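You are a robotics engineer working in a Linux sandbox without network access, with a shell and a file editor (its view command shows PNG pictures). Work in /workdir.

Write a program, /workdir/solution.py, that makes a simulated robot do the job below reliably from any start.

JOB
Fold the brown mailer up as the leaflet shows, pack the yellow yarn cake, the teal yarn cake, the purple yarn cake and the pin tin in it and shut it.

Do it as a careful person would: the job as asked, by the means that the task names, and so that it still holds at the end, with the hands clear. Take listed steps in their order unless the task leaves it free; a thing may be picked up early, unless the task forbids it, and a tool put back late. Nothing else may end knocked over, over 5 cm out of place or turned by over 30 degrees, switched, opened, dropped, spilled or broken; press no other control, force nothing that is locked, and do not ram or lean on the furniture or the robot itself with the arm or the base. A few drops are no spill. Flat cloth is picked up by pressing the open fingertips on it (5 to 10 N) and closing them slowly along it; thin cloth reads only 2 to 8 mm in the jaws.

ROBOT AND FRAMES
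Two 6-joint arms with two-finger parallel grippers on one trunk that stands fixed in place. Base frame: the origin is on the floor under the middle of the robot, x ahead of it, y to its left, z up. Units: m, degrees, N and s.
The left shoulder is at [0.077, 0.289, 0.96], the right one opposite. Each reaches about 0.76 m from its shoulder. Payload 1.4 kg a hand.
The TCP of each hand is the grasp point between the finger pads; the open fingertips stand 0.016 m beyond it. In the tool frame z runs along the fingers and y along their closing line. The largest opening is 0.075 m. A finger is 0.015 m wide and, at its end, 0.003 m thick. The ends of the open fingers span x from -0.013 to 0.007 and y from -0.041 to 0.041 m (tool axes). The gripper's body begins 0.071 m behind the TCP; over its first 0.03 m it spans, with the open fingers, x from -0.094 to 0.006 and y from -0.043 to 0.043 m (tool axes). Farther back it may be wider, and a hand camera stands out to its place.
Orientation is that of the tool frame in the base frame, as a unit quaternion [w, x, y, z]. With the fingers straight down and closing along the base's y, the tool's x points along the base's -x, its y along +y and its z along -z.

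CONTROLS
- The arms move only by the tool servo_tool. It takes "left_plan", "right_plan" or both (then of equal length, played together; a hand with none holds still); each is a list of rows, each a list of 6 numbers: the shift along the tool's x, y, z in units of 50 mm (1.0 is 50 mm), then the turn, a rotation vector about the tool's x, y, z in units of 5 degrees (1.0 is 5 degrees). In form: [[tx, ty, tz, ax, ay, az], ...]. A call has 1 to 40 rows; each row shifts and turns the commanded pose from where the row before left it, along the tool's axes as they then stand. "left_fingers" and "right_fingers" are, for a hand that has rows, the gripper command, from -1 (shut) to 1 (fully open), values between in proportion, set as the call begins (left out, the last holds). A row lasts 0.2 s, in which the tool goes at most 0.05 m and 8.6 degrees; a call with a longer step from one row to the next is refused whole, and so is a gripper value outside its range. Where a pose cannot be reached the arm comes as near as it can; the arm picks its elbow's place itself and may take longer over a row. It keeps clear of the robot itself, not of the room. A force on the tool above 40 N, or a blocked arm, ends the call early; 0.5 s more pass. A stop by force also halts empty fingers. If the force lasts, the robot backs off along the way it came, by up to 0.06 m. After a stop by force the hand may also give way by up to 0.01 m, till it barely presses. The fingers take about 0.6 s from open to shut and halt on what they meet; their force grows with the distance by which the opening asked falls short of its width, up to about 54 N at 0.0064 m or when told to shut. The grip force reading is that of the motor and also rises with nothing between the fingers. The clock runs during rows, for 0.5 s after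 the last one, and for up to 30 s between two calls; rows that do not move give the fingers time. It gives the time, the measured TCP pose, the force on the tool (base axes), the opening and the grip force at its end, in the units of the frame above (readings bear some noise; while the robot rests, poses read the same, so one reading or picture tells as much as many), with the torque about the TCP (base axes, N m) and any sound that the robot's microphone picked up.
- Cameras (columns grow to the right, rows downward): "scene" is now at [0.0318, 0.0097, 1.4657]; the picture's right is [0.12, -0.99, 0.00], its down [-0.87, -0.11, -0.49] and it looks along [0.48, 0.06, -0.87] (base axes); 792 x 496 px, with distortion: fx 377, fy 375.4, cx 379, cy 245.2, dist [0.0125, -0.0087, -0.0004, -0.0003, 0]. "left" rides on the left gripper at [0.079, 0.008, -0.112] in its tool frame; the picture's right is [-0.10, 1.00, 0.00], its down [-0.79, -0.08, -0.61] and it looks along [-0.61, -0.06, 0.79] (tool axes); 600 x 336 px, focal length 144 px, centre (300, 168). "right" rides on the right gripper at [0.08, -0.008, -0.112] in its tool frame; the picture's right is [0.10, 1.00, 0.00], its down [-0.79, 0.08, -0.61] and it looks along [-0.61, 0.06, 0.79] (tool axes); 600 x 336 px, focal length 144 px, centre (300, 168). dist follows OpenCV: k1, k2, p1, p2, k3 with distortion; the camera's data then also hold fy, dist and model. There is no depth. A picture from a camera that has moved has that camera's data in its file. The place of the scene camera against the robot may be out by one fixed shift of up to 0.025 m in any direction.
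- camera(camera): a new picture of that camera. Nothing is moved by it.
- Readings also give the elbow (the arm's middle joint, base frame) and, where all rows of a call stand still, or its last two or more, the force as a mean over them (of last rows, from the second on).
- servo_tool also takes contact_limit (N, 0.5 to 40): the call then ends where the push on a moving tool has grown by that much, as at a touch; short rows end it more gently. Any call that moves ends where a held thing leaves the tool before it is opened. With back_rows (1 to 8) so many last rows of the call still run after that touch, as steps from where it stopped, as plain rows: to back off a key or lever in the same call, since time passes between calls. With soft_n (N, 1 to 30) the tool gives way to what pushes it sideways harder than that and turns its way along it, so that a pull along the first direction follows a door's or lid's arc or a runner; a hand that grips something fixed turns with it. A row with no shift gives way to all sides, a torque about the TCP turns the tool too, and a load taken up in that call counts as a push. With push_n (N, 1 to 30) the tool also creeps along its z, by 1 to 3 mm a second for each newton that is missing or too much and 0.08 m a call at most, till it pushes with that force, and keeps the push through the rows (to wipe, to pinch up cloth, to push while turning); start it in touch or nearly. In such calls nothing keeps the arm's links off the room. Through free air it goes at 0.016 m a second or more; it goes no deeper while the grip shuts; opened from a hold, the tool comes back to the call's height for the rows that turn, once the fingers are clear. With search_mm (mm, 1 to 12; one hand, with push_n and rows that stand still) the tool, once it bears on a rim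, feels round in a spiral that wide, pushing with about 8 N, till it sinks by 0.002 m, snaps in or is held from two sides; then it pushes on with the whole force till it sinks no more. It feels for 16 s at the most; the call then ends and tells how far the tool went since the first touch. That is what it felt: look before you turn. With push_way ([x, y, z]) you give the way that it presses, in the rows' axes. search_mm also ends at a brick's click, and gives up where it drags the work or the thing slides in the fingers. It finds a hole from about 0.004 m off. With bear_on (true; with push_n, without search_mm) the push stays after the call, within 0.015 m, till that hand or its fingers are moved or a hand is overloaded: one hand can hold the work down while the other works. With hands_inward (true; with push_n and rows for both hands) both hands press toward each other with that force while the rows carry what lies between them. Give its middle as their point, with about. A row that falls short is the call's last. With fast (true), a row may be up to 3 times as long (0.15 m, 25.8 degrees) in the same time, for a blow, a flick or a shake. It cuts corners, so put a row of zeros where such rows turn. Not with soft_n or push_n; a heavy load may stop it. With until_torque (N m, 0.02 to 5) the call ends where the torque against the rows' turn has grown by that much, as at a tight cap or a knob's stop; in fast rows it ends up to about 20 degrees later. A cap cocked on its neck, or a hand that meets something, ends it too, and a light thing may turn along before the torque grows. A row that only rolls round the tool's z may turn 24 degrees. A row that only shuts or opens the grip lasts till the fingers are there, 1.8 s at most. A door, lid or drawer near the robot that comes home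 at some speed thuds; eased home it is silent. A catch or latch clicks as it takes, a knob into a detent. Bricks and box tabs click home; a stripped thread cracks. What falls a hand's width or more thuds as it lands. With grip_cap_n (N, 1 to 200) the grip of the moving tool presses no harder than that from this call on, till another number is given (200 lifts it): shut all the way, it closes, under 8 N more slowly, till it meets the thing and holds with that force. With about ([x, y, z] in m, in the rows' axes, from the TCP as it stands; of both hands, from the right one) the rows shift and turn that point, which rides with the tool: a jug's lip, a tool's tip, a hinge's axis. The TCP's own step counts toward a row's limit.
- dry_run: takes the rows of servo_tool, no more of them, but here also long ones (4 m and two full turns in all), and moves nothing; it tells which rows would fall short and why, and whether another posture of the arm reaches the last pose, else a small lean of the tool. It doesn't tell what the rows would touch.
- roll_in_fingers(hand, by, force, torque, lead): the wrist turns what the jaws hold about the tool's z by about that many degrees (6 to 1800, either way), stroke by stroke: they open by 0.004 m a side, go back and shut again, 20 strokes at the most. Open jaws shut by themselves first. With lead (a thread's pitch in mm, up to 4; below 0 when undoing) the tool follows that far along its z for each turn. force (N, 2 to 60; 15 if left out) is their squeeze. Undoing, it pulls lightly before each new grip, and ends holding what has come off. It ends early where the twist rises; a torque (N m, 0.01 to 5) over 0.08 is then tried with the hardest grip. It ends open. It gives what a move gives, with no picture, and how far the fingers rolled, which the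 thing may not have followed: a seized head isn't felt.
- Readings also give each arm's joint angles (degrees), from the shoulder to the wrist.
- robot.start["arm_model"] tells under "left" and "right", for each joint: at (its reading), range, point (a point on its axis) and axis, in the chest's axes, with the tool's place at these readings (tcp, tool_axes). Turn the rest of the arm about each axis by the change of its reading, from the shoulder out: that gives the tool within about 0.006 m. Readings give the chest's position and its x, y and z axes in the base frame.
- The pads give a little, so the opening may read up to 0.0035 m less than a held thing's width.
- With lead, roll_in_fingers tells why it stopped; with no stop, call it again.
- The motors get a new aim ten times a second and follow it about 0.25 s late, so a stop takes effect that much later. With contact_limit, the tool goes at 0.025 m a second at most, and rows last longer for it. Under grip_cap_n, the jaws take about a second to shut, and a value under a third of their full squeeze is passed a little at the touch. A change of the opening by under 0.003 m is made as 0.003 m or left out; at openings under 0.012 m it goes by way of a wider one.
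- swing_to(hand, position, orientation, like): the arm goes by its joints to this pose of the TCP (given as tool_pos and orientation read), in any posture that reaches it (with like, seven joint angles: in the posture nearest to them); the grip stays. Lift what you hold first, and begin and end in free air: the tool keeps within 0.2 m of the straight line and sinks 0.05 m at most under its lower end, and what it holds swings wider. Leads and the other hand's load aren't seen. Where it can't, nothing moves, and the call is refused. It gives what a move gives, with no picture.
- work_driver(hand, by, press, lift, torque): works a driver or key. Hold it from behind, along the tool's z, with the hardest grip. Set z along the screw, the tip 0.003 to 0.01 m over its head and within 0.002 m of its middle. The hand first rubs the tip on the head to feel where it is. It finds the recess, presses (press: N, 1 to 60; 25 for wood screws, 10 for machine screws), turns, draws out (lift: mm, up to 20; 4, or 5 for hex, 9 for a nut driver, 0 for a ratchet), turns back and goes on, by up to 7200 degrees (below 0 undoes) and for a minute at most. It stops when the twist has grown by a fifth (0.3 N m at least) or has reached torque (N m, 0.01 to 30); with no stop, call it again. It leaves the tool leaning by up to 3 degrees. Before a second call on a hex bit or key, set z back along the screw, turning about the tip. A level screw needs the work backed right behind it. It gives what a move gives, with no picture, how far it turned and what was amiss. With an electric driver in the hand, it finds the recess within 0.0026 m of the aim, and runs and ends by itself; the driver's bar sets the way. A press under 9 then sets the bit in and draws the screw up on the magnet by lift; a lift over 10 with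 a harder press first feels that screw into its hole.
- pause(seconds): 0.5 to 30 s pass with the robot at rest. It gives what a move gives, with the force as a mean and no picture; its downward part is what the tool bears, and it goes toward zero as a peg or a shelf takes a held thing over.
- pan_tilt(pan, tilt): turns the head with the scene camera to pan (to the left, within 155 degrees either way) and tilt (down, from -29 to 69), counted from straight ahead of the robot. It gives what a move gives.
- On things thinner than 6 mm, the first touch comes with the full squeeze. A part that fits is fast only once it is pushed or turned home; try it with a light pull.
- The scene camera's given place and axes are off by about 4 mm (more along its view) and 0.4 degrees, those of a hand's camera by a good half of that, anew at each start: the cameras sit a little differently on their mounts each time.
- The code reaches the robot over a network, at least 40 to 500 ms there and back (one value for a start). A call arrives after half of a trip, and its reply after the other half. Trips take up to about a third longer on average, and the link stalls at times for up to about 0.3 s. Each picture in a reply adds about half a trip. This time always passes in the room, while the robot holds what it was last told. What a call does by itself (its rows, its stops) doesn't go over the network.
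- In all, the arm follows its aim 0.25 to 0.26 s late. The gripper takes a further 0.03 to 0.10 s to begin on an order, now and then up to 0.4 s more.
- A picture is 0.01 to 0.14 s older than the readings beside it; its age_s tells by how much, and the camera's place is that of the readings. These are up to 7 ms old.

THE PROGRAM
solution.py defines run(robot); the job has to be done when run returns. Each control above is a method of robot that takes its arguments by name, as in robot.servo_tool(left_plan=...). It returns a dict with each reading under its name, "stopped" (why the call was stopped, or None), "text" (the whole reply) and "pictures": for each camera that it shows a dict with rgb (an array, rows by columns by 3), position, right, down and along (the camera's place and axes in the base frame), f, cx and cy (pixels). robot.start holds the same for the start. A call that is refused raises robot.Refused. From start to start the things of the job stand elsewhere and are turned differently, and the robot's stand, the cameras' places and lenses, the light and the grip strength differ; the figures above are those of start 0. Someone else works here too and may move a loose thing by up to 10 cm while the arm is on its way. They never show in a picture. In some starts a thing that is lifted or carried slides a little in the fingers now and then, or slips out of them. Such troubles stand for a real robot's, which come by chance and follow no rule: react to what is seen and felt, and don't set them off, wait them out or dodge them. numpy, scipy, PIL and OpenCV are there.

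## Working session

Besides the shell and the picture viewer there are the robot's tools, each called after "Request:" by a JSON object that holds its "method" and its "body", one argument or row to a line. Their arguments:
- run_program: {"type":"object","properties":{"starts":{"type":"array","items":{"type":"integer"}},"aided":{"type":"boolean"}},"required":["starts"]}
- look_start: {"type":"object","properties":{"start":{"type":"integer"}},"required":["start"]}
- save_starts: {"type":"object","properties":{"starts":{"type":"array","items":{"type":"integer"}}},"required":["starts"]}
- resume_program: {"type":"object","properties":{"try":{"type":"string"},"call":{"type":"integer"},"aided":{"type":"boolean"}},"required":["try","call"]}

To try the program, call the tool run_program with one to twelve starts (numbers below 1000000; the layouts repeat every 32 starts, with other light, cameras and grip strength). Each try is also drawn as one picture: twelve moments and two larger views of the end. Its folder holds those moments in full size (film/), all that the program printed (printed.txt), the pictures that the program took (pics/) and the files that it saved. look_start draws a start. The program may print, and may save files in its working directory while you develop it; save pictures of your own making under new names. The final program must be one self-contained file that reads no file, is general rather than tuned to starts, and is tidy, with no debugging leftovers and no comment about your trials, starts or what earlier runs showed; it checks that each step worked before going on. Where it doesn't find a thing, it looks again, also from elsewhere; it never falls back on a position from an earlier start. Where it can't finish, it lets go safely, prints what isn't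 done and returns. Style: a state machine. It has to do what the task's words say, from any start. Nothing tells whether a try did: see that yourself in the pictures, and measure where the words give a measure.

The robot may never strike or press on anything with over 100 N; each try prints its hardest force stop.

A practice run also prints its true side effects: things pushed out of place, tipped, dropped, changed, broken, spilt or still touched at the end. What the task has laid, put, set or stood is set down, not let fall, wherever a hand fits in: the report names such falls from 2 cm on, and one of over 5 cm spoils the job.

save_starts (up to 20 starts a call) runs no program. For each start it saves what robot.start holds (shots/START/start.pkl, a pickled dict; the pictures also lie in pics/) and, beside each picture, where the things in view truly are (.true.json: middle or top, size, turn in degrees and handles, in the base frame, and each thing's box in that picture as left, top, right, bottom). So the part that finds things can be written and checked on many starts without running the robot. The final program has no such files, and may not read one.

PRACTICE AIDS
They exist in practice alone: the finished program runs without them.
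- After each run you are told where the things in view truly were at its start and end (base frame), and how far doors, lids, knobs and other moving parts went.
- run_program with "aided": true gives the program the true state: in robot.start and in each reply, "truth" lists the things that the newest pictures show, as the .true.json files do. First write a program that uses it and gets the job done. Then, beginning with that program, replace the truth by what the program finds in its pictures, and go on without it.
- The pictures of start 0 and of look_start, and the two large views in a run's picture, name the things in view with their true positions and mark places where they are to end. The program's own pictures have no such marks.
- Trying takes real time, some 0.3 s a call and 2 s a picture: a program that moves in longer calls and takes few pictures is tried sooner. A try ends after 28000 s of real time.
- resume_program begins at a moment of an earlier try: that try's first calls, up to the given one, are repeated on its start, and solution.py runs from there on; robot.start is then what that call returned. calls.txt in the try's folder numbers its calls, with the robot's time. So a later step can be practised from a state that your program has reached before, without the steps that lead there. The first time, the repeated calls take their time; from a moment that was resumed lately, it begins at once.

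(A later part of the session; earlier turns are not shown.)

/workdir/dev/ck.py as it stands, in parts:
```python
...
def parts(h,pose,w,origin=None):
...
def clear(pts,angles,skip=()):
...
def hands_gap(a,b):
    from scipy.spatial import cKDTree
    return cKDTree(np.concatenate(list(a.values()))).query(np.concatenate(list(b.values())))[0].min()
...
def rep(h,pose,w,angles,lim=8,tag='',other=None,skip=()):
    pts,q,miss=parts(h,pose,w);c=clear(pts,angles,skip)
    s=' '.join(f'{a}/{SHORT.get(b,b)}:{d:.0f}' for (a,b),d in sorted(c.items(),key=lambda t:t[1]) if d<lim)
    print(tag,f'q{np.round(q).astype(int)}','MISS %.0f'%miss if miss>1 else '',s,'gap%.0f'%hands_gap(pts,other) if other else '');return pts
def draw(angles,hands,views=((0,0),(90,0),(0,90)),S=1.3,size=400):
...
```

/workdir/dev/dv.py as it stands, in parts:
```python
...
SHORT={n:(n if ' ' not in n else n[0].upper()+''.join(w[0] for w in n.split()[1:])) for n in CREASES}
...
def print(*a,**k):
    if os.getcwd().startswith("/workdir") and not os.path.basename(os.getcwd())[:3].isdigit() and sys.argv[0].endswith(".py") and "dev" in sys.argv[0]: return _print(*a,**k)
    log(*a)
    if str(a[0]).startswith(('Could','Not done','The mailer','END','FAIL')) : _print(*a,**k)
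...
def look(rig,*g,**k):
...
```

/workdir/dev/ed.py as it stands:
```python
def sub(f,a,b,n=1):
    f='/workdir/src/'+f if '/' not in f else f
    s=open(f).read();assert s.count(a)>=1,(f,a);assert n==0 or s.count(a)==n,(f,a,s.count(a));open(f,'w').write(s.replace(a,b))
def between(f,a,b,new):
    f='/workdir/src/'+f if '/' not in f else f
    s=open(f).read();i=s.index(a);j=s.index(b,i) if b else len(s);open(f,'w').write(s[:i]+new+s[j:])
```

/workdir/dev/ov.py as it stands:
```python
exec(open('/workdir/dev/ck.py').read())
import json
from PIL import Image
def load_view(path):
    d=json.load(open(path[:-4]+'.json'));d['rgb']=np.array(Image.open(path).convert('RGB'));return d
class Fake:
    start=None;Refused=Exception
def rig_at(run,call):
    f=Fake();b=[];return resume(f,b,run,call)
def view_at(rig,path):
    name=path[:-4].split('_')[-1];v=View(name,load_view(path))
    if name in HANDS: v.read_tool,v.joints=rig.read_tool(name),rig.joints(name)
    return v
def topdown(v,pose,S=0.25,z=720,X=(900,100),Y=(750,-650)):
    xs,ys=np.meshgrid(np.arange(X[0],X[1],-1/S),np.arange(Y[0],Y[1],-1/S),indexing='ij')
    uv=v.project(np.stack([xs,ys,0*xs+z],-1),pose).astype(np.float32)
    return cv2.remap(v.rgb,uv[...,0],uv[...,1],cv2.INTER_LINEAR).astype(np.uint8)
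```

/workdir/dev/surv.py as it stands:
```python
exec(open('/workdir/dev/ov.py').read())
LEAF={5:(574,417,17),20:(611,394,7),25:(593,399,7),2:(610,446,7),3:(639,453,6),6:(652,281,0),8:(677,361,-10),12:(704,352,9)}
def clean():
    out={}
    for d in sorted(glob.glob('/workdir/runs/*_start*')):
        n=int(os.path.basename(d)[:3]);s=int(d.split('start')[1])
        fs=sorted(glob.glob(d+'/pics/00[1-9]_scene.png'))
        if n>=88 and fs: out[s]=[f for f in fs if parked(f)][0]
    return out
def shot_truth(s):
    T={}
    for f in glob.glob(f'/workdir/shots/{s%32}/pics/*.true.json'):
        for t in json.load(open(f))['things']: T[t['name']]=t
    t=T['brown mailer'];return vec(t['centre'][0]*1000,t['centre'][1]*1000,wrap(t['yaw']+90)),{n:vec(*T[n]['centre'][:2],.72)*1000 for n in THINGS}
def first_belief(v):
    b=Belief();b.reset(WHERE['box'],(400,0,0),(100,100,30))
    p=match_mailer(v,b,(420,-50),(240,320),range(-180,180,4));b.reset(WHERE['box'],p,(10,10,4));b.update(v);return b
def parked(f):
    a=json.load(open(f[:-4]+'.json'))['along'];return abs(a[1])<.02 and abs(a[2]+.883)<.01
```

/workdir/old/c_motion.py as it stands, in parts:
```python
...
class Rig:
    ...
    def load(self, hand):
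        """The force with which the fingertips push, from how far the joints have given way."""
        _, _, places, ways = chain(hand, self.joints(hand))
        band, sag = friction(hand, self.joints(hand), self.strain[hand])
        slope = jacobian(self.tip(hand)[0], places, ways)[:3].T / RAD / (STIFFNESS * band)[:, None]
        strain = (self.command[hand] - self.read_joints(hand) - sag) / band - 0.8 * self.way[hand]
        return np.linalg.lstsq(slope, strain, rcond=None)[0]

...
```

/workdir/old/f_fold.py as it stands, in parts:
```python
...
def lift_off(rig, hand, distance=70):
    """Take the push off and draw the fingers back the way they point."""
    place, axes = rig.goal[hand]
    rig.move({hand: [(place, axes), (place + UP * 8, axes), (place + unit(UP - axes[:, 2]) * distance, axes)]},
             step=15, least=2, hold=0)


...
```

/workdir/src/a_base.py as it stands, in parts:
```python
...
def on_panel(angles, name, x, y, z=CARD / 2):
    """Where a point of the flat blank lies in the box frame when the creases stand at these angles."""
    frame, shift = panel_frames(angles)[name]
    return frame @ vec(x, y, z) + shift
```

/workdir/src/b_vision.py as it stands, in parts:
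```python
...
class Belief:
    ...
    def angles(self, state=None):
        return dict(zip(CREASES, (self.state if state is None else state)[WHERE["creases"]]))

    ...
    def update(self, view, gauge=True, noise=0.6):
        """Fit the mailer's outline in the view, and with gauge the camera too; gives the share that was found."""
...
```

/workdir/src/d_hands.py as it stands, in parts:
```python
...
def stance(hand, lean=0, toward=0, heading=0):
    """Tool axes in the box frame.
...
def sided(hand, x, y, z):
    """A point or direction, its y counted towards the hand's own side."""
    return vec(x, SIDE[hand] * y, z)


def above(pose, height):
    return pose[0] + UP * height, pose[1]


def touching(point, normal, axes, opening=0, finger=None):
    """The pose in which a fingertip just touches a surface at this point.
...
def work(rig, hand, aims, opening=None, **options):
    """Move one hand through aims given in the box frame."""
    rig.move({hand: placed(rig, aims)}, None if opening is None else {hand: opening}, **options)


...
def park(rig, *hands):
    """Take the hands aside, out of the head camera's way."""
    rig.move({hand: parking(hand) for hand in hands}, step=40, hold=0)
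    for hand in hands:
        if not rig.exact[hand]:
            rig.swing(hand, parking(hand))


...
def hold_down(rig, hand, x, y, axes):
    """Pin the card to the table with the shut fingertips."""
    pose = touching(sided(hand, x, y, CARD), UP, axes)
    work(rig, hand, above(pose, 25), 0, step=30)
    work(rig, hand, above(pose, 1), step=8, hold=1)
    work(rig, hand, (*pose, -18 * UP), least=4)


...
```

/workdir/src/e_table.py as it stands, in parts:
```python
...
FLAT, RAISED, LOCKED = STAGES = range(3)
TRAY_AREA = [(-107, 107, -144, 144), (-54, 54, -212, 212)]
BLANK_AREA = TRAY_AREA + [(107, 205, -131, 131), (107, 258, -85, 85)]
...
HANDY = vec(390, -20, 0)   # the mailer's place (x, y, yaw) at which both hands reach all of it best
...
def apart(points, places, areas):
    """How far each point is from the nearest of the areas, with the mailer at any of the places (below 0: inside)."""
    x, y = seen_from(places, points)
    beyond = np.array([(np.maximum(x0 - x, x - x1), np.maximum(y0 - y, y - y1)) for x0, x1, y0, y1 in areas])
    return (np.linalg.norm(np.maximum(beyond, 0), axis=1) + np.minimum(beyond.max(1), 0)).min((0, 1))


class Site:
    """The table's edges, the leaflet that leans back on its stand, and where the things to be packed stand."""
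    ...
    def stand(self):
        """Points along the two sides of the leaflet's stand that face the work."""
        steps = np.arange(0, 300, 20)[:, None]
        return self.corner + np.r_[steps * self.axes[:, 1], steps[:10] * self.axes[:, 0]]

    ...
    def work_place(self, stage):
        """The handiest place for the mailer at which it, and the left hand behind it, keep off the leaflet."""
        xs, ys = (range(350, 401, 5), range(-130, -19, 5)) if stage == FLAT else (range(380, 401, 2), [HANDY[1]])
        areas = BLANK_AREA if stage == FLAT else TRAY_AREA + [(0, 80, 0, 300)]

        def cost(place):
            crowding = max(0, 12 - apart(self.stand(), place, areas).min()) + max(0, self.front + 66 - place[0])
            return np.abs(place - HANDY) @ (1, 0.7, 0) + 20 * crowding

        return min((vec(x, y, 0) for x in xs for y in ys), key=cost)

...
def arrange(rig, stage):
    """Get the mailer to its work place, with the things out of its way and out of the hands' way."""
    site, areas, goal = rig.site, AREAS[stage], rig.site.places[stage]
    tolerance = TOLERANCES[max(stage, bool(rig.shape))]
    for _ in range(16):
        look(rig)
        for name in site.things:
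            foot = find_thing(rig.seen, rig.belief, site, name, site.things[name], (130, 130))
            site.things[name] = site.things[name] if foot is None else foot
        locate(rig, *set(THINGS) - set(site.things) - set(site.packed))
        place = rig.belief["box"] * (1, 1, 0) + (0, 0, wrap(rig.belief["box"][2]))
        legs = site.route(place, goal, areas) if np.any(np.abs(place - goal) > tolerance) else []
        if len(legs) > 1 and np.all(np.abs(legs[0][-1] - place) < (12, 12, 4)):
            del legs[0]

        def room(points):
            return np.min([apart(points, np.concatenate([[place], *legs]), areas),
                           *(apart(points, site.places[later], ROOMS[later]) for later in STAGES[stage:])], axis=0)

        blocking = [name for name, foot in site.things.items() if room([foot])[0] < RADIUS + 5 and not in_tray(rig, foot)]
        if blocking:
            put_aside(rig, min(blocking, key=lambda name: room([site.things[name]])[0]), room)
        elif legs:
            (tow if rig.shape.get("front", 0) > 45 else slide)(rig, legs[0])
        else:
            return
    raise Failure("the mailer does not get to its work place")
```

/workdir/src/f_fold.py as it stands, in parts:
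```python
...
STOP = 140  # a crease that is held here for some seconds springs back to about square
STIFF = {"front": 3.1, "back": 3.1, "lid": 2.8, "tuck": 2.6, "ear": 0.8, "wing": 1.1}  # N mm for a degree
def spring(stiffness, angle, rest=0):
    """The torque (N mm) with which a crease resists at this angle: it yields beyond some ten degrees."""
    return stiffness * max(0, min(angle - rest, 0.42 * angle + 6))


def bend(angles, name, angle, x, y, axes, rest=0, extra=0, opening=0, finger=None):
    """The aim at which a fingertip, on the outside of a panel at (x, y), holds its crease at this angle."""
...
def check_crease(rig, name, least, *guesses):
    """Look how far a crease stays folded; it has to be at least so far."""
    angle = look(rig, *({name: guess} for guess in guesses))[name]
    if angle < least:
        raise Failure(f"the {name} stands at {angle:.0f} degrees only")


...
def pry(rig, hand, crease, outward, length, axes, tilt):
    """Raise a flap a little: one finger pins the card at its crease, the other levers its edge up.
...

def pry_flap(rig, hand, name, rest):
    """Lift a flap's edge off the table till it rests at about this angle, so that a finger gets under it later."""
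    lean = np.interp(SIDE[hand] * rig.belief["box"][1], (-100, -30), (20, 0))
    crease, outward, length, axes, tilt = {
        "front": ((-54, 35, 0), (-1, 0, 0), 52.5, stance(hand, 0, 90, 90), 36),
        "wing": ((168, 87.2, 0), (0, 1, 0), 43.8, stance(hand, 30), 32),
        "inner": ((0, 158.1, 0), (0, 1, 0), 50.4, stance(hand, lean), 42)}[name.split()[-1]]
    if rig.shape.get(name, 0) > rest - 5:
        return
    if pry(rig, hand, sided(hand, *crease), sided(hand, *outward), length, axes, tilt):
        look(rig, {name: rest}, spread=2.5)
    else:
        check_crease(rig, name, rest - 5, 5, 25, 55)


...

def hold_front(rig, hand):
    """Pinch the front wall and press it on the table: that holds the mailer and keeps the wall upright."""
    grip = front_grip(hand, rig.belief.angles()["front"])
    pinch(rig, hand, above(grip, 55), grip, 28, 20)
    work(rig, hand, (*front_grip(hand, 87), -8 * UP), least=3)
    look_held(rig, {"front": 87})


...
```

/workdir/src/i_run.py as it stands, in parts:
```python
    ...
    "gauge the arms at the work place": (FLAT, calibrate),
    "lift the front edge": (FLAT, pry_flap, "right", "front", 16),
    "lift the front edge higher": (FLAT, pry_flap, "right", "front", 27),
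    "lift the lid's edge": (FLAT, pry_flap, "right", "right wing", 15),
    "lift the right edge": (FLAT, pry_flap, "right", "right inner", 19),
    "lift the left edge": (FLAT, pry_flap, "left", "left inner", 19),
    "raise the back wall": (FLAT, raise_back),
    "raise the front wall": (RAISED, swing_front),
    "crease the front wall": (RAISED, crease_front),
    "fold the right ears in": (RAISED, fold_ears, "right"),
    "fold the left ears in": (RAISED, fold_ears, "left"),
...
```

```bash
cd /workdir && cat dev/t10.py; sed -n 131,143p runs/119_start111/calls.txt | cut -c1-260; python3 dev/t10.py 119_start111 131 157
```

```text
exec(open('/workdir/dev/ov.py').read())
run=sys.argv[1];a,b=int(sys.argv[2]),int(sys.argv[3])
S=pickle.load(open(f'runs/{run}/states.pkl','rb'))
for c in range(a,b+1):
    if c not in S: continue
    r=rig_at(run,c);o,F=r.belief.box()
    print(c,*[f"{h[0]}{F.T@(r.tip(h)[0]-o)} m{F.T@r.miss(h) if r.goal[h] else ''} F{F.T@r.push[h][:3]} ft{vec(*r.reading[h+'_ft_force'])} w{r.width(h):.1f} q{np.round(r.joints(h))}" for h in HANDS if r.tip(h)[0][2]<935])
131 267.8 s camera
132 272.0 s servo_tool
133 274.0 s servo_tool
134 275.2 s servo_tool
135 276.5 s servo_tool
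136 277.7 s servo_tool
137 279.5 s servo_tool
138 282.4 s servo_tool
139 283.8 s servo_tool
140 290.4 s servo_tool
141 292.5 s servo_tool
142 295.1 s servo_tool
143 298.2 s servo_tool
131
132 r[   0.5 -185.1   36.4] m[-0.5  0.3  0.2] F[0. 0. 0.] ft[-4.2 -1.   1.6] w63.7 q[ 14.  38. 102.  36.  89.  11.]
133 r[  -0.8 -185.7    6.4] m[0.8 0.9 1.3] F[0. 0. 0.] ft[0.6 0.3 1.5] w63.7 q[ 13.  42. 104.  31.  89.  11.]
136 r[  -2.5 -184.5    7.9] m[ 2.5 -0.3 -0.3] F[0. 0. 0.] ft[ 2.   0.2 -2.3] w63.7 q[ 14.  42. 104.  31.  89.  11.]
137 r[  -1.6 -184.8   -0.3] m[1.6 0.1 1.9] F[ 0.  0. -7.] ft[ 3.8  0.6 11.3] w63.3 q[ 14.  43. 104.  30.  89.  11.]
138 r[  -2.2 -181.9   -1.6] m[2.2 0.1 3.4] F[ -0.    3.8 -19. ] ft[ 1.2 -5.3 19.4] w54.2 q[ 14.  43. 104.  30.  89.  12.]
139 r[  -2.1 -182.2   -0.7] m[2.1 0.4 3.4] F[ -0.    3.8 -19. ] ft[-0.3 -4.2 15.7] w54.2 q[ 15.  43. 104.  30.  91.  13.]
140 r[  -1.2 -156.8   -0. ] m[  1.2 -18.2  20.9] F[ -0.    3.8 -19. ] ft[ 0.6 -0.6 12.2] w0.0 q[ 33.  62.  76.  60. 124.  40.]
141 r[   0.4 -181.6   29.1] m[-0.4  6.7 -5.2] F[0. 0. 0.] ft[ 1.3  2.  -2. ] w63.3 q[ 32.  60.  76.  65. 129.  37.]
142 r[   0.9 -149.3   87.1] m[-0.9 -0.5  2.1] F[0. 0. 0.] ft[ 0.6  0.2 -2.6] w63.3 q[ 35.  56.  68.  77. 126.  40.]
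143
144
145
146 r[  -2.5 -185.    33.7] m[2.5 0.2 2.9] F[0. 0. 0.] ft[-3.1 -0.6  1.8] w63.3 q[ 13.  38. 103.  35.  89.  11.]
147 r[  -1.9 -184.5    6. ] m[ 1.9 -0.3  1.6] F[0. 0. 0.] ft[ 0.1 -0.6  2.2] w63.3 q[ 13.  42. 104.  31.  89.  11.]
150 r[   1.9 -185.     8.2] m[-1.9  0.2 -0.6] F[0. 0. 0.] ft[-3.2 -1.1 -1. ] w63.3 q[ 13.  42. 104.  31.  89.  11.]
151 r[  -1.8 -185.8   -0.4] m[1.8 1.  2.1] F[ 0.  0. -7.] ft[ 0.6  0.7 10.3] w63.0 q[ 13.  43. 104.  29.  89.  11.]
152 r[  -1.8 -183.1   -1.5] m[1.8 1.3 3.3] F[  0.    3.8 -19. ] ft[ 2.1 -5.9 20.1] w48.3 q[ 14.  43. 104.  29.  89.  11.]
153 r[  -1.9 -183.2   -0. ] m[1.9 1.4 2.8] F[  0.    3.8 -19. ] ft[-1.1 -4.9 14.3] w48.3 q[ 15.  43. 103.  31.  91.  12.]
154 r[  -1.1 -174.7   15.9] m[ 1.1 -0.2  5. ] F[  0.    3.8 -19. ] ft[-1.6 -6.  16.1] w46.5 q[ 32.  61.  77.  62. 127.  37.]
155 r[   1.2 -182.5   29.9] m[-1.2  7.5 -6.1] F[0. 0. 0.] ft[-1.7 -0.1 -1.3] w63.7 q[ 32.  60.  77.  64. 129.  36.]
156 r[  -1.3 -150.6   89.4] m[ 1.3  0.8 -0.2] F[0. 0. 0.] ft[ 0.3 -1.4 -1.8] w63.7 q[ 35.  55.  70.  77. 126.  40.]
157
```

```bash
cd /workdir && ls dev shots | head -100; grep -l "Site(" dev/*.py; cat dev/ov.py
```

```text
dev:
__pycache__
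a.png
b.png
beliefs.pkl
body.pkl
build.sh
cal_0.334.pkl
cal_0.349.pkl
cal_0.406.pkl
calfit.pkl
ck.py
devsol.sh
dv.py
ed.py
feas.py
geo.py
k0.py
k1.py
k2.py
last.sh
layouts.pkl
lib.py
load.txt
m.png
m2.png
model.py
mont.py
ov.py
pry_exp.py
rec.py
rec1.pkl
rect.py
side.pkl
st_back140.pkl
st_cal12.pkl
st_cal16.pkl
st_home12.pkl
st_home12b.pkl
st_under12.pkl
st_underlid.pkl
st_up12.pkl
st_up12b.pkl
surv.py
t1.py
t10.py
t11.py
t12.py
t13.py
t14.py
t15.py
t2.py
t20.py
t21.py
t3.py
t4.py
t5.py
t6.py
t7.py
t8.py
t9.py
tinset.pkl
tinset.py
tintest.py

shots:
0
1
10
11
12
13
14
15
16
17
18
19
2
20
21
22
23
24
25
26
27
28
29
3
30
31
4
5
6
7
8
9
dev/dv.py
dev/t9.py
dev/tintest.py
exec(open('/workdir/dev/ck.py').read())
import json
from PIL import Image
def load_view(path):
    d=json.load(open(path[:-4]+'.json'));d['rgb']=np.array(Image.open(path).convert('RGB'));return d
class Fake:
    start=None;Refused=Exception
def rig_at(run,call):
    f=Fake();b=[];return resume(f,b,run,call)
def view_at(rig,path):
    name=path[:-4].split('_')[-1];v=View(name,load_view(path))
    if name in HANDS: v.read_tool,v.joints=rig.read_tool(name),rig.joints(name)
    return v
def topdown(v,pose,S=0.25,z=720,X=(900,100),Y=(750,-650)):
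    xs,ys=np.meshgrid(np.arange(X[0],X[1],-1/S),np.arange(Y[0],Y[1],-1/S),indexing='ij')
    uv=v.project(np.stack([xs,ys,0*xs+z],-1),pose).astype(np.float32)
    return cv2.remap(v.rgb,uv[...,0],uv[...,1],cv2.INTER_LINEAR).astype(np.uint8)
```

```bash
cd /workdir && cat dev/t9.py | head -40; python3 - <<'E'
exec(open('/workdir/dev/ck.py').read())
L=pickle.load(open('dev/layouts.pkl','rb'));print(type(L),len(L));print(L[0] if isinstance(L,list) else list(L.items())[0])
E
```

```text
exec(open('/workdir/dev/surv.py').read())
L=pickle.load(open('/workdir/dev/layouts.pkl','rb'))
for k,(pl,it,lf,ed,pic) in sorted(L.items()):
    s=Site(720,ed,lf);print(k,np.round(pl),'flat',s.work_place(True)[:2],'tray',s.work_place(False)[:2],'edges',np.round(ed),'leaf',np.round(lf[0][:2]),round(lf[1]))
```

```bash
cd /workdir && cat > dev/t9.py <<'E'
exec(open('/workdir/dev/ck.py').read())
L=pickle.load(open('/workdir/dev/layouts.pkl','rb'))
for k,(pl,it,lf,ed,pic) in sorted(L.items()):
    s=Site(720,ed,lf)
    far=[(x,y) for x in range(350,461,5) for y in range(-20,-161,-5) if apart(s.stand(),vec(x,y,0),BLANK_AREA).min()>=12 and x>=ed[0]+95]
    print(k,np.round(pl),'flat',s.places[0][:2],'tray',s.places[1][:2],'edges',np.round(ed),'edge@',round(ed[0]-s.places[0][0]),round(ed[0]-s.places[1][0]),'leaf',np.round(lf[0][:2]),round(lf[1]),min(far,key=lambda p:abs(p[0]-390)+.7*abs(p[1]+20)) if far else None)
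E
python3 dev/t9.py
```

```text
0 [440. -56.  -3.] flat [390. -20.] tray [390. -20.] edges [ 324. -396.] edge@ -66 -66 leaf [602. 132.] -4 (420, -20)
1 [ 445. -104.   -3.] flat [390. -20.] tray [390. -20.] edges [ 276. -446.] edge@ -114 -114 leaf [607.  99.] -2 (390, -20)
2 [289. -13. -10.] flat [390. -20.] tray [390. -20.] edges [ 200. -346.] edge@ -190 -190 leaf [538. 228.] 7 (390, -20)
3 [320. 105.   4.] flat [390. -20.] tray [390. -20.] edges [ 228. -296.] edge@ -162 -162 leaf [566. 238.] 6 (390, -20)
4 [390. -33. -18.] flat [390. -20.] tray [390. -20.] edges [ 274. -446.] edge@ -116 -116 leaf [609. 114.] 0 (390, -20)
5 [305.   3.   7.] flat [390. -20.] tray [390. -20.] edges [ 206. -346.] edge@ -184 -184 leaf [546. 185.] 16 (390, -20)
6 [ 436. -224.   95.] flat [390. -75.] tray [390. -20.] edges [ 226. -498.] edge@ -164 -164 leaf [555.  70.] 0 (390, -75)
7 [476. -74.   0.] flat [390. -20.] tray [390. -20.] edges [ 278. -396.] edge@ -112 -112 leaf [637. 186.] 4 (390, -20)
8 [ 488. -113.  116.] flat [390. -20.] tray [390. -20.] edges [ 274. -396.] edge@ -116 -116 leaf [546. 178.] -10 (390, -20)
9 [499.   0. 104.] flat [390. -20.] tray [390. -20.] edges [ 272. -346.] edge@ -118 -118 leaf [634. 216.] -2 (390, -20)
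10 [461. -19. -16.] flat [390. -20.] tray [390. -20.] edges [ 274. -398.] edge@ -116 -116 leaf [595. 178.] -6 (390, -20)
11 [385. -40. -49.] flat [375. -25.] tray [390. -20.] edges [ 222. -446.] edge@ -153 -168 leaf [595.  73.] 6 (375, -25)
12 [384. -15.  12.] flat [390. -20.] tray [390. -20.] edges [ 278 -396] edge@ -112 -112 leaf [642. 130.] 9 (390, -20)
13 [434. -90. -90.] flat [ 390. -105.] tray [390. -20.] edges [ 198. -496.] edge@ -192 -192 leaf [533.  42.] 0 (390, -105)
14 [375.  47. -16.] flat [390. -20.] tray [390. -20.] edges [ 202. -346.] edge@ -188 -188 leaf [482. 181.] -4 (390, -20)
15 [414. -38.  13.] flat [390. -20.] tray [390. -20.] edges [ 278. -396.] edge@ -112 -112 leaf [619. 137.] 16 (390, -20)
16 [334.  -5.   3.] flat [390. -20.] tray [390. -20.] edges [ 200. -394.] edge@ -190 -190 leaf [539. 160.] 6 (390, -20)
17 [338. -87. -15.] flat [390. -20.] tray [390. -20.] edges [ 226. -446.] edge@ -164 -164 leaf [538. 137.] -2 (390, -20)
18 [301. -89. -10.] flat [390. -20.] tray [390. -20.] edges [ 206. -396.] edge@ -184 -184 leaf [521. 142.] 0 (390, -20)
19 [ 516. -100. -115.] flat [390. -20.] tray [390. -20.] edges [ 274. -448.] edge@ -116 -116 leaf [641. 148.] 0 (390, -20)
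20 [325.  73.  -1.] flat [390. -20.] tray [390. -20.] edges [ 200. -346.] edge@ -190 -190 leaf [543. 175.] 8 (390, -20)
21 [ 438. -264.   75.] flat [355. -20.] tray [390. -20.] edges [ 276. -496.] edge@ -79 -114 leaf [653. -21.] 17 (375, -80)
22 [ 409. -106.   19.] flat [390. -60.] tray [390. -20.] edges [ 224. -446.] edge@ -166 -166 leaf [549.  86.] -4 (390, -60)
23 [ 349. -102.   -6.] flat [390. -55.] tray [390. -20.] edges [ 228. -496.] edge@ -162 -162 leaf [510. 106.] -12 (390, -55)
24 [396. -44.  25.] flat [390. -20.] tray [390. -20.] edges [ 276. -446.] edge@ -114 -114 leaf [628.  85.] 2 (390, -20)
25 [364. -82. 135.] flat [390. -20.] tray [390. -20.] edges [ 202. -346.] edge@ -188 -188 leaf [525. 179.] 8 (390, -20)
26 [439. -34.  -5.] flat [390. -20.] tray [390. -20.] edges [ 276. -396.] edge@ -114 -114 leaf [551. 199.] -2 (390, -20)
27 [ 338. -255.   86.] flat [390. -55.] tray [380. -20.] edges [ 200. -446.] edge@ -190 -180 leaf [489. 103.] -2 (390, -55)
28 [336.   4.  10.] flat [390. -20.] tray [390. -20.] edges [ 224. -396.] edge@ -166 -166 leaf [587. 188.] 0 (390, -20)
29 [406. -74.   8.] flat [390. -25.] tray [390. -20.] edges [ 226. -446.] edge@ -164 -164 leaf [571. 121.] -2 (390, -25)
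30 [464.  81. -65.] flat [390. -20.] tray [390. -20.] edges [ 274. -298.] edge@ -116 -116 leaf [636. 235.] 16 (390, -20)
31 [481. 110. -37.] flat [395. -20.] tray [392. -20.] edges [ 326. -296.] edge@ -69 -66 leaf [655. 219.] -2 (425, -20)
```

```bash
cd /workdir && cat > dev/t11.py <<'E'
exec(open('/workdir/dev/ck.py').read())
scoop=stance("right", 62, 75, -15);hinge=vec(-54,0,1.5)
def shape(a): return {'front':a,'back':a/3,'lid':a/10,'left inner':25,'right inner':25,'right wing':25}
def tilted(a,y=64):
    point=hinge+ry(-a)@(on_panel(shape(a),'lid',146,-y,0)-hinge)
    return touching(point,-ry(-1.43*a)@UP,ry(-min(.7*a,40))@scoop,72,-UP)
def rep2(h,pose,w,a,tag,other=None):
    pts,q,miss=parts(h,pose,w)
    loc={k:(P-hinge)@ry(-a)+hinge for k,P in pts.items()}
    c={k:v for k,v in clear(loc,shape(a)).items() if k[1] not in('table','plate')};c.update({k:v for k,v in clear(pts,{}).items() if k[1] in('table','plate')})
    s=' '.join(f'{a}/{SHORT.get(b,b)}:{d:.0f}' for (a,b),d in sorted(c.items(),key=lambda t:t[1]) if d<14)
    print(tag,f'q{np.round(q).astype(int)}','MISS %.0f'%miss if miss>1 else '',s,'gap%.0f'%hands_gap(pts,other) if other else '');return pts
for ORIGIN in (vec(390,-20,720),vec(435,-20,720),vec(370,-25,720),vec(390,-105,720)):
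  print(ORIGIN)
  for x,y,st in ((-80,30,(30,90,90)),(-80,30,(30,60,90)),(-80,30,(20,45,90)),(-78,30,(12,0,90))):
    L=rep2('left',touching(vec(x,y,3),UP,stance('left',*st)),0,55,f'L{x,y,st}')
  for a in (0,15,30,45,55): rep2('right',tilted(a),72,a,a,L)
  rep('right',touching(vec(150,-165,40),UP,scoop,72,-UP),72,{})
  rep('right',(vec(168,-110,10),stance('right',30)),50,{})
E
python3 dev/t11.py
```

```text
[390. -20. 720.]
L(-80, 30, (30, 90, 90)) q[ 43  34 123   1  69 -42]  tip/front:0 
L(-80, 30, (30, 60, 90)) q[ 51  31 132 -13  86 -38]  tip/front:0 fing/front:13 
L(-80, 30, (20, 45, 90)) q[ 55  35 120   5  93 -36]  tip/front:0 
L(-78, 30, (12, 0, 90)) q[ 57  44 103  26 100 -33]  tip/front:0 
0 q[ 8 65 82 -3 36 42]  tip/lid:0 fing/lid:0 fing/Rw:0 tip/Rw:6 body/Rw:10 fing/table:10 gap94
15 q[  8  51  98 -15  37  41]  tip/lid:0 fing/lid:0 fing/Rw:0 tip/Rw:8 body/Rw:8 gap83
30 q[  9  37 114 -26  39  40]  tip/lid:0 fing/lid:0 fing/Rw:0 body/Rw:6 tip/Rw:9 gap59
45 q[ 11  22 131 -38  41  39]  tip/lid:0 fing/lid:0 fing/Rw:0 body/Rw:2 tip/Rw:11 gap44
55 q[ 13  13 143 -47  43  38]  tip/lid:0 fing/lid:0 fing/Rw:0 body/Rw:2 tip/Rw:11 gap49
 q[-4 61 76 23 30 22]   
 q[ 21  54  84  14 100  18]  tip/lid:4 tip/Rw:4 
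[435. -20. 720.]
L(-80, 30, (30, 90, 90)) q[ 39  39 113   8  67 -47]  tip/front:0 
L(-80, 30, (30, 60, 90)) q[ 45  35 124  -8  83 -43]  tip/front:0 fing/front:13 
L(-80, 30, (20, 45, 90)) q[ 49  39 112   8  91 -41]  tip/front:0 
L(-78, 30, (12, 0, 90)) q[ 52  49  94  30  99 -38]  tip/front:0 
0 q[ 7 74 62  9 35 41]  tip/lid:0 fing/lid:0 fing/Rw:0 tip/Rw:6 body/Rw:10 fing/table:10 gap94
15 q[ 8 59 81 -5 36 40]  tip/lid:0 fing/lid:0 fing/Rw:0 tip/Rw:8 body/Rw:8 gap83
30 q[  8  44 101 -19  38  39]  tip/lid:0 fing/lid:0 fing/Rw:0 body/Rw:6 tip/Rw:9 gap59
45 q[ 10  29 119 -33  40  38]  tip/lid:0 fing/lid:0 fing/Rw:0 body/Rw:2 tip/Rw:11 gap47
55 q[ 11  20 132 -42  42  37]  tip/lid:0 fing/lid:0 fing/Rw:0 body/Rw:2 tip/Rw:11 gap51
 q[-4 72 53 35 30 23]   
 q[19 63 66 23 99 17]  tip/lid:4 tip/Rw:4 
[370. -25. 720.]
L(-80, 30, (30, 90, 90)) q[ 46  33 127  -2  70 -39]  tip/front:0 
L(-80, 30, (30, 60, 90)) q[ 55  30 134 -14  87 -35]  tip/front:0 fing/front:13 
L(-80, 30, (20, 45, 90)) q[ 58  34 122   4  94 -33]  tip/front:0 
L(-78, 30, (12, 0, 90)) q[ 60  44 104  26 100 -30]  tip/front:0 
0 q[ 8 62 90 -7 35 41]  tip/lid:0 fing/lid:0 fing/Rw:0 tip/Rw:6 body/Rw:10 fing/table:10 gap94
15 q[  8  48 104 -18  37  41]  tip/lid:0 fing/lid:0 fing/Rw:0 tip/Rw:8 body/Rw:8 gap83
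30 q[  9  34 120 -29  39  40]  tip/lid:0 fing/lid:0 fing/Rw:0 body/Rw:6 tip/Rw:9 gap59
45 q[ 11  19 136 -40  41  38]  tip/lid:0 fing/lid:0 fing/Rw:0 body/Rw:2 tip/Rw:11 gap43
55 q[ 12   9 148 -48  43  38]  tip/lid:0 fing/lid:0 fing/Rw:0 body/Rw:2 tip/Rw:11 gap47
 q[-5 57 83 21 30 21]   
 q[ 21  50  92  10 100  19]  tip/lid:4 tip/Rw:4 
[ 390. -105.  720.]
L(-80, 30, (30, 90, 90)) q[ 52  43 106   6  72 -34]  tip/front:0 
L(-80, 30, (30, 60, 90)) q[ 59  41 113  -4  89 -31]  tip/front:0 fing/front:13 
L(-80, 30, (20, 45, 90)) q[ 61  46  98  16  96 -30]  tip/front:0 
L(-78, 30, (12, 0, 90)) q[ 63  58  75  41 101 -28]  tip/front:0 
0 q[-2 66 78 14 31 26]  tip/lid:0 fing/lid:0 fing/Rw:0 tip/Rw:6 body/Rw:10 fing/table:10 gap94
15 q[-2 51 95  1 30 26]  tip/lid:0 fing/lid:0 fing/Rw:0 tip/Rw:8 body/Rw:8 gap83
30 q[ -3  36 113 -12  30  26]  tip/lid:0 fing/lid:0 fing/Rw:0 body/Rw:6 tip/Rw:9 gap59
45 q[ -3  20 130 -25  29  26]  tip/lid:0 fing/lid:0 fing/Rw:0 body/Rw:2 tip/Rw:11 gap42
55 q[ -4  10 142 -34  28  26]  tip/lid:0 fing/lid:0 fing/Rw:0 body/Rw:2 tip/Rw:11 gap46
 q[-14  69  59  50  28   2]   
 q[11 49 93  8 95  9]  tip/lid:4 tip/Rw:4 
```

```bash
cd /workdir && cat > dev/t12.py <<'E'
exec(open('/workdir/dev/ck.py').read())
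def pushed(angle,radius=42,lean=45,toward=55,y=-32):
    axes = stance('right', lean, np.interp(angle, (60, 100), (toward, 90)), 90)
    return bend({}, "front", angle, -54-radius, y, axes, 55)[:2]
for ORIGIN in (vec(390,-20,720),vec(370,-20,720)):
  L=parts('left',touching(vec(10,25,3),UP,stance('left',42,90,90)),0)[0]
  for lean,toward in ((45,55),(40,45)):
    print(ORIGIN,lean,toward)
    for a,r,f in ((3,68,20),(3,55,20),(8,45,20),(8,42,30),(20,42,35),(38,42,45),(60,42,60),(80,42,80)):
        p=pushed(a,r,lean,toward)
        rep('right',p,0,{'front':f,'back':72,'right inner':25},12,f'{a} {r} {p[0]}',L)
E
python3 dev/t12.py
```

```text
[390. -20. 720.] 45 55
3 68 [-122.3  -32.    -1.5] q[ 54  35 160 -59  90 -35]  wrist/plate:-7 body/plate:-3 fing/table:12 gap85
3 55 [-109.3  -32.    -2.2] q[ 52  35 158 -58  88 -37]  wrist/plate:-7 tip/front:8 fing/front:8 body/plate:10 fing/table:11 gap72
8 45 [-99.5 -32.    1.1] q[ 50  34 157 -55  86 -39]  fing/front:0 tip/front:0 wrist/plate:1 gap62
8 42 [-96.5 -32.    0.7] q[ 49  34 156 -55  86 -39]  fing/front:1 wrist/plate:3 tip/front:4 gap59
20 42 [-95.8 -32.    9.5] q[ 49  31 157 -52  86 -39]  tip/front:1 fing/front:1 wrist/plate:9 gap59
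38 42 [-91.1 -32.   22.2] q[ 48  26 156 -47  85 -40]  tip/front:1 fing/front:1 gap57
60 42 [-79.8 -32.   35.1] q[ 46  23 154 -42  84 -41]  tip/front:0 fing/front:0 gap51
80 42 [-65.9 -32.   42. ] q[ 35  21 147 -27  65 -46]  tip/front:0 fing/front:0 gap40
[390. -20. 720.] 40 45
3 68 [-122.2  -32.    -0.8] q[ 60  31 155 -45  99 -34]  body/plate:-9 wrist/plate:-7 gap86
3 55 [-109.2  -32.    -1.5] q[ 57  32 153 -45  98 -36]  wrist/plate:3 body/plate:4 tip/front:9 fing/front:9 gap73
8 45 [-99.4 -32.    1.8] q[ 55  31 152 -43  96 -37]  fing/front:0 tip/front:1 wrist/plate:8 gap63
8 42 [-96.4 -32.    1.4] q[ 54  31 152 -43  96 -38]  fing/front:1 tip/front:4 wrist/plate:9 gap60
20 42 [-95.6 -32.   10. ] q[ 54  28 152 -40  96 -38]  tip/front:1 fing/front:1 gap59
38 42 [-90.8 -32.   22.6] q[ 53  25 151 -36  95 -38]  tip/front:0 fing/front:2 gap54
60 42 [-79.6 -32.   35.2] q[ 51  22 150 -31  94 -40]  tip/front:0 fing/front:1 gap46
80 42 [-65.8 -32.   42.1] q[ 39  20 144 -21  72 -45]  tip/front:0 fing/front:0 gap33
[370. -20. 720.] 45 55
3 68 [-122.3  -32.    -1.5] q[ 59  35 162 -62  93 -32]  body/plate:-23 wrist/plate:-18 cam/plate:4 fing/table:12 gap85
3 55 [-109.3  -32.    -2.2] q[ 56  35 161 -61  91 -34]  body/plate:-10 wrist/plate:-8 tip/front:8 fing/front:8 fing/table:11 gap72
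8 45 [-99.5 -32.    1.1] q[ 54  34 160 -58  89 -36]  wrist/plate:-5 body/plate:-0 fing/front:0 tip/front:0 gap62
8 42 [-96.5 -32.    0.7] q[ 53  34 159 -58  89 -36]  wrist/plate:-5 fing/front:1 body/plate:3 tip/front:4 gap59
20 42 [-95.8 -32.    9.5] q[ 53  30 160 -55  89 -36]  tip/front:1 fing/front:1 body/plate:4 wrist/plate:4 gap59
38 42 [-91.1 -32.   22.2] q[ 52  26 159 -50  88 -37]  tip/front:1 fing/front:1 body/plate:8 gap57
60 42 [-79.8 -32.   35.1] q[ 50  21 158 -44  86 -39]  tip/front:0 fing/front:0 gap51
80 42 [-65.9 -32.   42. ] q[ 38  19 151 -30  66 -43]  tip/front:0 fing/front:0 gap40
[370. -20. 720.] 40 45
3 68 [-122.2  -32.    -0.8] q[ 64  30 157 -46 102 -30]  body/plate:-29 wrist/plate:-25 cam/plate:-3 gap86
3 55 [-109.2  -32.    -1.5] q[ 61  31 156 -46 100 -33]  body/plate:-16 wrist/plate:-12 tip/front:9 fing/front:9 cam/plate:10 gap73
8 45 [-99.4 -32.    1.8] q[ 59  30 155 -44  99 -34]  body/plate:-7 wrist/plate:-3 fing/front:0 tip/front:1 gap63
8 42 [-96.4 -32.    1.4] q[ 58  30 154 -44  99 -35]  body/plate:-4 wrist/plate:-0 fing/front:1 tip/front:4 gap60
20 42 [-95.6 -32.   10. ] q[ 58  28 155 -41  98 -35]  body/plate:-3 tip/front:1 fing/front:1 wrist/plate:2 gap59
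38 42 [-90.8 -32.   22.6] q[ 57  24 154 -37  98 -36]  tip/front:0 fing/front:2 body/plate:2 wrist/plate:7 gap54
60 42 [-79.6 -32.   35.2] q[ 55  20 153 -32  96 -37]  tip/front:0 fing/front:1 gap46
80 42 [-65.8 -32.   42.1] q[ 42  18 148 -24  74 -43]  tip/front:0 fing/front:0 gap33
```

```bash
cd /workdir && cp src/f_fold.py old/f_fold_119.py && cp src/e_table.py old/e_table_119.py && python3 - <<'E'
exec(open('/workdir/dev/ed.py').read())
F='/workdir/src/f_fold.py'
between(F,'def pry_flap','def hold_front','''def pry_flap(rig, hand, flap, rest):
    """Lift a flap's edge off the table till it rests at about this angle, so that a finger gets under it later."""
    name, lean = f"{hand} {flap}", np.interp(SIDE[hand] * rig.belief["box"][1], (-100, -30), (20, 0))
    crease, length, lean, tilt = {"wing": ((168, 87.2), 43.8, 30, 32), "inner": ((0, 158.1), 50.4, lean, 42)}[flap]
    if rig.shape.get(name, 0) > rest - 5:
        return
    if pry(rig, hand, sided(hand, *crease, 0), sided(hand, 0, 1, 0), length, stance(hand, lean), tilt):
        look(rig, {name: rest}, spread=2.5)
    else:
        check_crease(rig, name, rest - 5, 5, 25, 55)


SCOOP = stance("right", 62, 75, -15)


def scoop_lid(rig):
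    """Run the right hand's lower finger along the table, under the lifted wing and on under the lid."""
    def under(x, y, z):
        return touching(vec(x, y, z), UP, SCOOP, 72, -UP)

    work(rig, "right", under(150, -165, 40), 72, step=30)
    work(rig, "right", under(150, -143, 0.5), step=10)
    work(rig, "right", [under(150, -110, 0.5), (*under(148, -64, 1.5), vec(0, 1.5, 0))], step=6)


def lift_front(rig):
    """Pin the front wall flat and tilt all the rest of the blank up by its lid, which bends the crease between them."""
    def tilted(angle, y=-64):
        hinge = PANELS["front"][1]
        point = hinge + ry(-angle) @ (on_panel({"back": angle / 3, "lid": angle / 10}, "lid", 146, y, 0) - hinge)
        normal = ry(-1.43 * angle) @ UP
        return *touching(point, -normal, ry(-min(0.7 * angle, 40)) @ SCOOP, 72, -UP), 0.6 * normal

    hold_down(rig, "left", -78, 40, stance("left", 25, 75, 90))
    scoop_lid(rig)
    work(rig, "right", [tilted(angle) for angle in (10, 25, 40, 55)], step=10, hold=15)
    work(rig, "right", [tilted(angle)[:2] for angle in (40, 25, 8)] + [tilted(4, -165)[:2]], step=12)
    lift_off(rig, "right")
    lift_off(rig, "left")
    park(rig, *HANDS)
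    check_crease(rig, "front", 15, 25, 0)


def raise_back(rig):
    """Scoop the lid up by its wing, which raises the back wall, and then crease that wall from behind."""
    hand = "right"

    def lifted(angle, radius, y=64):
        return bend({}, "back", angle, 54 + radius, -y, ry(-min(0.5 * angle, 40)) @ SCOOP, opening=72, finger=-UP)

    def pushed(angle, radius=46, y=68, toward=90, extra=0):
        return bend({}, "back", angle, 54 + radius, -y, stance(hand, 52, toward, toward - 90), 50, extra)

    rest = rig.belief.angles()["back"]
    hold_down(rig, "left", -25, 30, stance("left", 42, 0, 90))
    if rest < 30:
        scoop_lid(rig)
        rising = (10, 92), (25, 85), (40, 78), (57, 70), (75, 65), (90, 62), (105, 62)
        work(rig, hand, [lifted(*stage) for stage in rising], step=8, hold=10)
        work(rig, hand, [lifted(75, 65), lifted(50, 70)[:2], lifted(35, 80)[:2], lifted(35, 80, 150)[:2]], step=12)
    else:
        work(rig, hand, above(pushed(6, 95, 190, 80), 50), 0, step=30)
    work(rig, hand, pushed(6, 95, 160, 80), 0, step=12)
    work(rig, hand, [pushed(6, 95, toward=80), pushed(30, 65), pushed(55, 52)] +
         [pushed(angle) for angle in (75, 90, 105, 120, STOP)], step=10)
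    work(rig, hand, pushed(STOP, extra=3), least=3, hold=30)
    work(rig, hand, [pushed(120), pushed(100)[:2], pushed(65)[:2], pushed(55, 60, 170)[:2]], step=12)
    lift_off(rig, hand)
    lift_off(rig, "left")
    park(rig, *HANDS)
    check_crease(rig, "back", 62, 75, 50, 25, 0)


def raise_front(rig):
    """Get one of the open fingers behind the front wall's lifted edge and press the wall over to its stop."""
    hand, opening, slant, rest = "right", 50, 14, rig.belief.angles()["front"]

    def pushed(angle, extra=0):
        axes = ry(-slant) @ stance(hand, 45, 90, 90)
        corner = on_panel({"front": angle}, "front", -106.5, -38, 0) - ry(max(angle - 90, -slant)) @ UP * 11
        force = (spring(STIFF["front"], angle, rest) / 45 + extra) * ry(angle) @ UP
        return corner - 6.5 * axes[:, 0] + ry(-slant)[:, 0] * opening / 2, axes, force

    place, axes, _ = pushed(max(rest - 8, 15))
    outside = place - vec(12, 0, 0), axes
    work(rig, hand, above(outside, 50), opening, step=30)
    hold_down(rig, "left", 10, 25, stance("left", 45, 90, 90))
    work(rig, hand, outside, step=10)
    work(rig, hand, [pushed(angle) for angle in np.linspace(max(rest - 8, 15), STOP, 8)], step=6)
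    work(rig, hand, pushed(STOP, extra=10), least=3, hold=50)
    work(rig, hand, [pushed(120), pushed(100)[:2], pushed(66)[:2]], step=12)
    lift_off(rig, hand)
    lift_off(rig, "left")
    park(rig, *HANDS)
    check_crease(rig, "front", 62, 80, 50, 25)
    rig.shape["front"] = 76  # seen edge-on from the head, it shows no more than that it has passed the check


''')
sub('/workdir/src/i_run.py','''    "lift the front edge": (FLAT, pry_flap, "right", "front", 16),
    "lift the front edge higher": (FLAT, pry_flap, "right", "front", 27),
    "lift the lid's edge": (FLAT, pry_flap, "right", "right wing", 15),
    "lift the right edge": (FLAT, pry_flap, "right", "right inner", 19),
    "lift the left edge": (FLAT, pry_flap, "left", "left inner", 19),
    "raise the back wall": (FLAT, raise_back),
    "raise the front wall": (RAISED, swing_front),
    "crease the front wall": (RAISED, crease_front),
''','''    "lift the lid's edge": (FLAT, pry_flap, "right", "wing", 15),
    "lift the right edge": (FLAT, pry_flap, "right", "inner", 19),
    "lift the left edge": (FLAT, pry_flap, "left", "inner", 19),
    "lift the front edge": (FLAT, lift_front),
    "raise the back wall": (FLAT, raise_back),
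    "raise the front wall": (RAISED, raise_front),
''')
E_='/workdir/src/e_table.py'
sub(E_,'''xs, ys = (range(350, 401, 5), range(-130, -19, 5)) if stage == FLAT else (range(380, 401, 2), [HANDY[1]])
        areas = BLANK_AREA if stage == FLAT else TRAY_AREA + [(0, 80, 0, 300)]
''','''xs, ys = (range(350, 436, 5), range(-130, -19, 5)) if stage == FLAT else (range(380, 401, 2), [HANDY[1]])
        areas, borne = (BLANK_AREA, 103) if stage == FLAT else (TRAY_AREA + [(0, 80, 0, 300)], 66)
''')
sub(E_,"max(0, self.front + 66 - place[0])","max(0, self.front + borne - place[0])")
sub(E_,'''(tow if rig.shape.get("front", 0) > 45 else slide)''','''(tow if rig.shape.get("front", 0) > 62 else slide)''')
E
grep -n "def hold_front" src/f_fold.py; python3 dev/t9.py | cut -c1-110; python3 - <<'E'
exec(open('/workdir/dev/ck.py').read())
print(stance('right',45,90,90)[:,0])
L=parts('left',touching(vec(10,25,3),UP,stance('left',45,90,90)),0)[0]
def pushed(angle,opening=50,slant=14):
        axes = ry(-slant) @ stance('right', 45, 90, 90)
        corner = on_panel({"front": angle}, "front", -106.5, -38, 0) - ry(max(angle - 90, -slant)) @ UP * 11
        return corner - 6.5 * axes[:, 0] + ry(-slant)[:, 0] * opening / 2, axes
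for ORIGIN in (vec(390,-20,720),vec(370,-20,720)):
  p=pushed(17);rep('right',(p[0]-vec(12,0,0),p[1]),50,{'front':25,'back':72,'right inner':25},12,'out',L)
  for a in (17,25,40,60,80,100,120,140): rep('right',pushed(a),50,{'front':max(a,25),'back':72,'right inner':25},12,f'{a} {pushed(a)[0]}',L)
E
```

```text
165:def hold_front(rig, hand):
0 [440. -56.  -3.] flat [430. -20.] tray [390. -20.] edges [ 324. -396.] edge@ -106 -66 leaf [602. 132.] -4 (4
1 [ 445. -104.   -3.] flat [390. -20.] tray [390. -20.] edges [ 276. -446.] edge@ -114 -114 leaf [607.  99.] -
2 [289. -13. -10.] flat [390. -20.] tray [390. -20.] edges [ 200. -346.] edge@ -190 -190 leaf [538. 228.] 7 (3
3 [320. 105.   4.] flat [390. -20.] tray [390. -20.] edges [ 228. -296.] edge@ -162 -162 leaf [566. 238.] 6 (3
4 [390. -33. -18.] flat [390. -20.] tray [390. -20.] edges [ 274. -446.] edge@ -116 -116 leaf [609. 114.] 0 (3
5 [305.   3.   7.] flat [390. -20.] tray [390. -20.] edges [ 206. -346.] edge@ -184 -184 leaf [546. 185.] 16 (
6 [ 436. -224.   95.] flat [390. -75.] tray [390. -20.] edges [ 226. -498.] edge@ -164 -164 leaf [555.  70.] 0
7 [476. -74.   0.] flat [390. -20.] tray [390. -20.] edges [ 278. -396.] edge@ -112 -112 leaf [637. 186.] 4 (3
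8 [ 488. -113.  116.] flat [390. -20.] tray [390. -20.] edges [ 274. -396.] edge@ -116 -116 leaf [546. 178.] -
9 [499.   0. 104.] flat [390. -20.] tray [390. -20.] edges [ 272. -346.] edge@ -118 -118 leaf [634. 216.] -2 (
10 [461. -19. -16.] flat [390. -20.] tray [390. -20.] edges [ 274. -398.] edge@ -116 -116 leaf [595. 178.] -6 
11 [385. -40. -49.] flat [375. -25.] tray [390. -20.] edges [ 222. -446.] edge@ -153 -168 leaf [595.  73.] 6 (
12 [384. -15.  12.] flat [390. -20.] tray [390. -20.] edges [ 278 -396] edge@ -112 -112 leaf [642. 130.] 9 (39
13 [434. -90. -90.] flat [ 390. -105.] tray [390. -20.] edges [ 198. -496.] edge@ -192 -192 leaf [533.  42.] 0
14 [375.  47. -16.] flat [390. -20.] tray [390. -20.] edges [ 202. -346.] edge@ -188 -188 leaf [482. 181.] -4 
15 [414. -38.  13.] flat [390. -20.] tray [390. -20.] edges [ 278. -396.] edge@ -112 -112 leaf [619. 137.] 16 
16 [334.  -5.   3.] flat [390. -20.] tray [390. -20.] edges [ 200. -394.] edge@ -190 -190 leaf [539. 160.] 6 (
17 [338. -87. -15.] flat [390. -20.] tray [390. -20.] edges [ 226. -446.] edge@ -164 -164 leaf [538. 137.] -2 
18 [301. -89. -10.] flat [390. -20.] tray [390. -20.] edges [ 206. -396.] edge@ -184 -184 leaf [521. 142.] 0 (
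19 [ 516. -100. -115.] flat [390. -20.] tray [390. -20.] edges [ 274. -448.] edge@ -116 -116 leaf [641. 148.] 
20 [325.  73.  -1.] flat [390. -20.] tray [390. -20.] edges [ 200. -346.] edge@ -190 -190 leaf [543. 175.] 8 (
21 [ 438. -264.   75.] flat [380. -95.] tray [390. -20.] edges [ 276. -496.] edge@ -104 -114 leaf [653. -21.] 
22 [ 409. -106.   19.] flat [390. -60.] tray [390. -20.] edges [ 224. -446.] edge@ -166 -166 leaf [549.  86.] 
23 [ 349. -102.   -6.] flat [390. -55.] tray [390. -20.] edges [ 228. -496.] edge@ -162 -162 leaf [510. 106.] 
24 [396. -44.  25.] flat [390. -20.] tray [390. -20.] edges [ 276. -446.] edge@ -114 -114 leaf [628.  85.] 2 (
25 [364. -82. 135.] flat [390. -20.] tray [390. -20.] edges [ 202. -346.] edge@ -188 -188 leaf [525. 179.] 8 (
26 [439. -34.  -5.] flat [390. -20.] tray [390. -20.] edges [ 276. -396.] edge@ -114 -114 leaf [551. 199.] -2 
27 [ 338. -255.   86.] flat [390. -55.] tray [380. -20.] edges [ 200. -446.] edge@ -190 -180 leaf [489. 103.] 
28 [336.   4.  10.] flat [390. -20.] tray [390. -20.] edges [ 224. -396.] edge@ -166 -166 leaf [587. 188.] 0 (
29 [406. -74.   8.] flat [390. -25.] tray [390. -20.] edges [ 226. -446.] edge@ -164 -164 leaf [571. 121.] -2 
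30 [464.  81. -65.] flat [390. -20.] tray [390. -20.] edges [ 274. -298.] edge@ -116 -116 leaf [636. 235.] 16 
31 [481. 110. -37.] flat [430. -20.] tray [392. -20.] edges [ 326. -296.] edge@ -104 -66 leaf [655. 219.] -2 (
```

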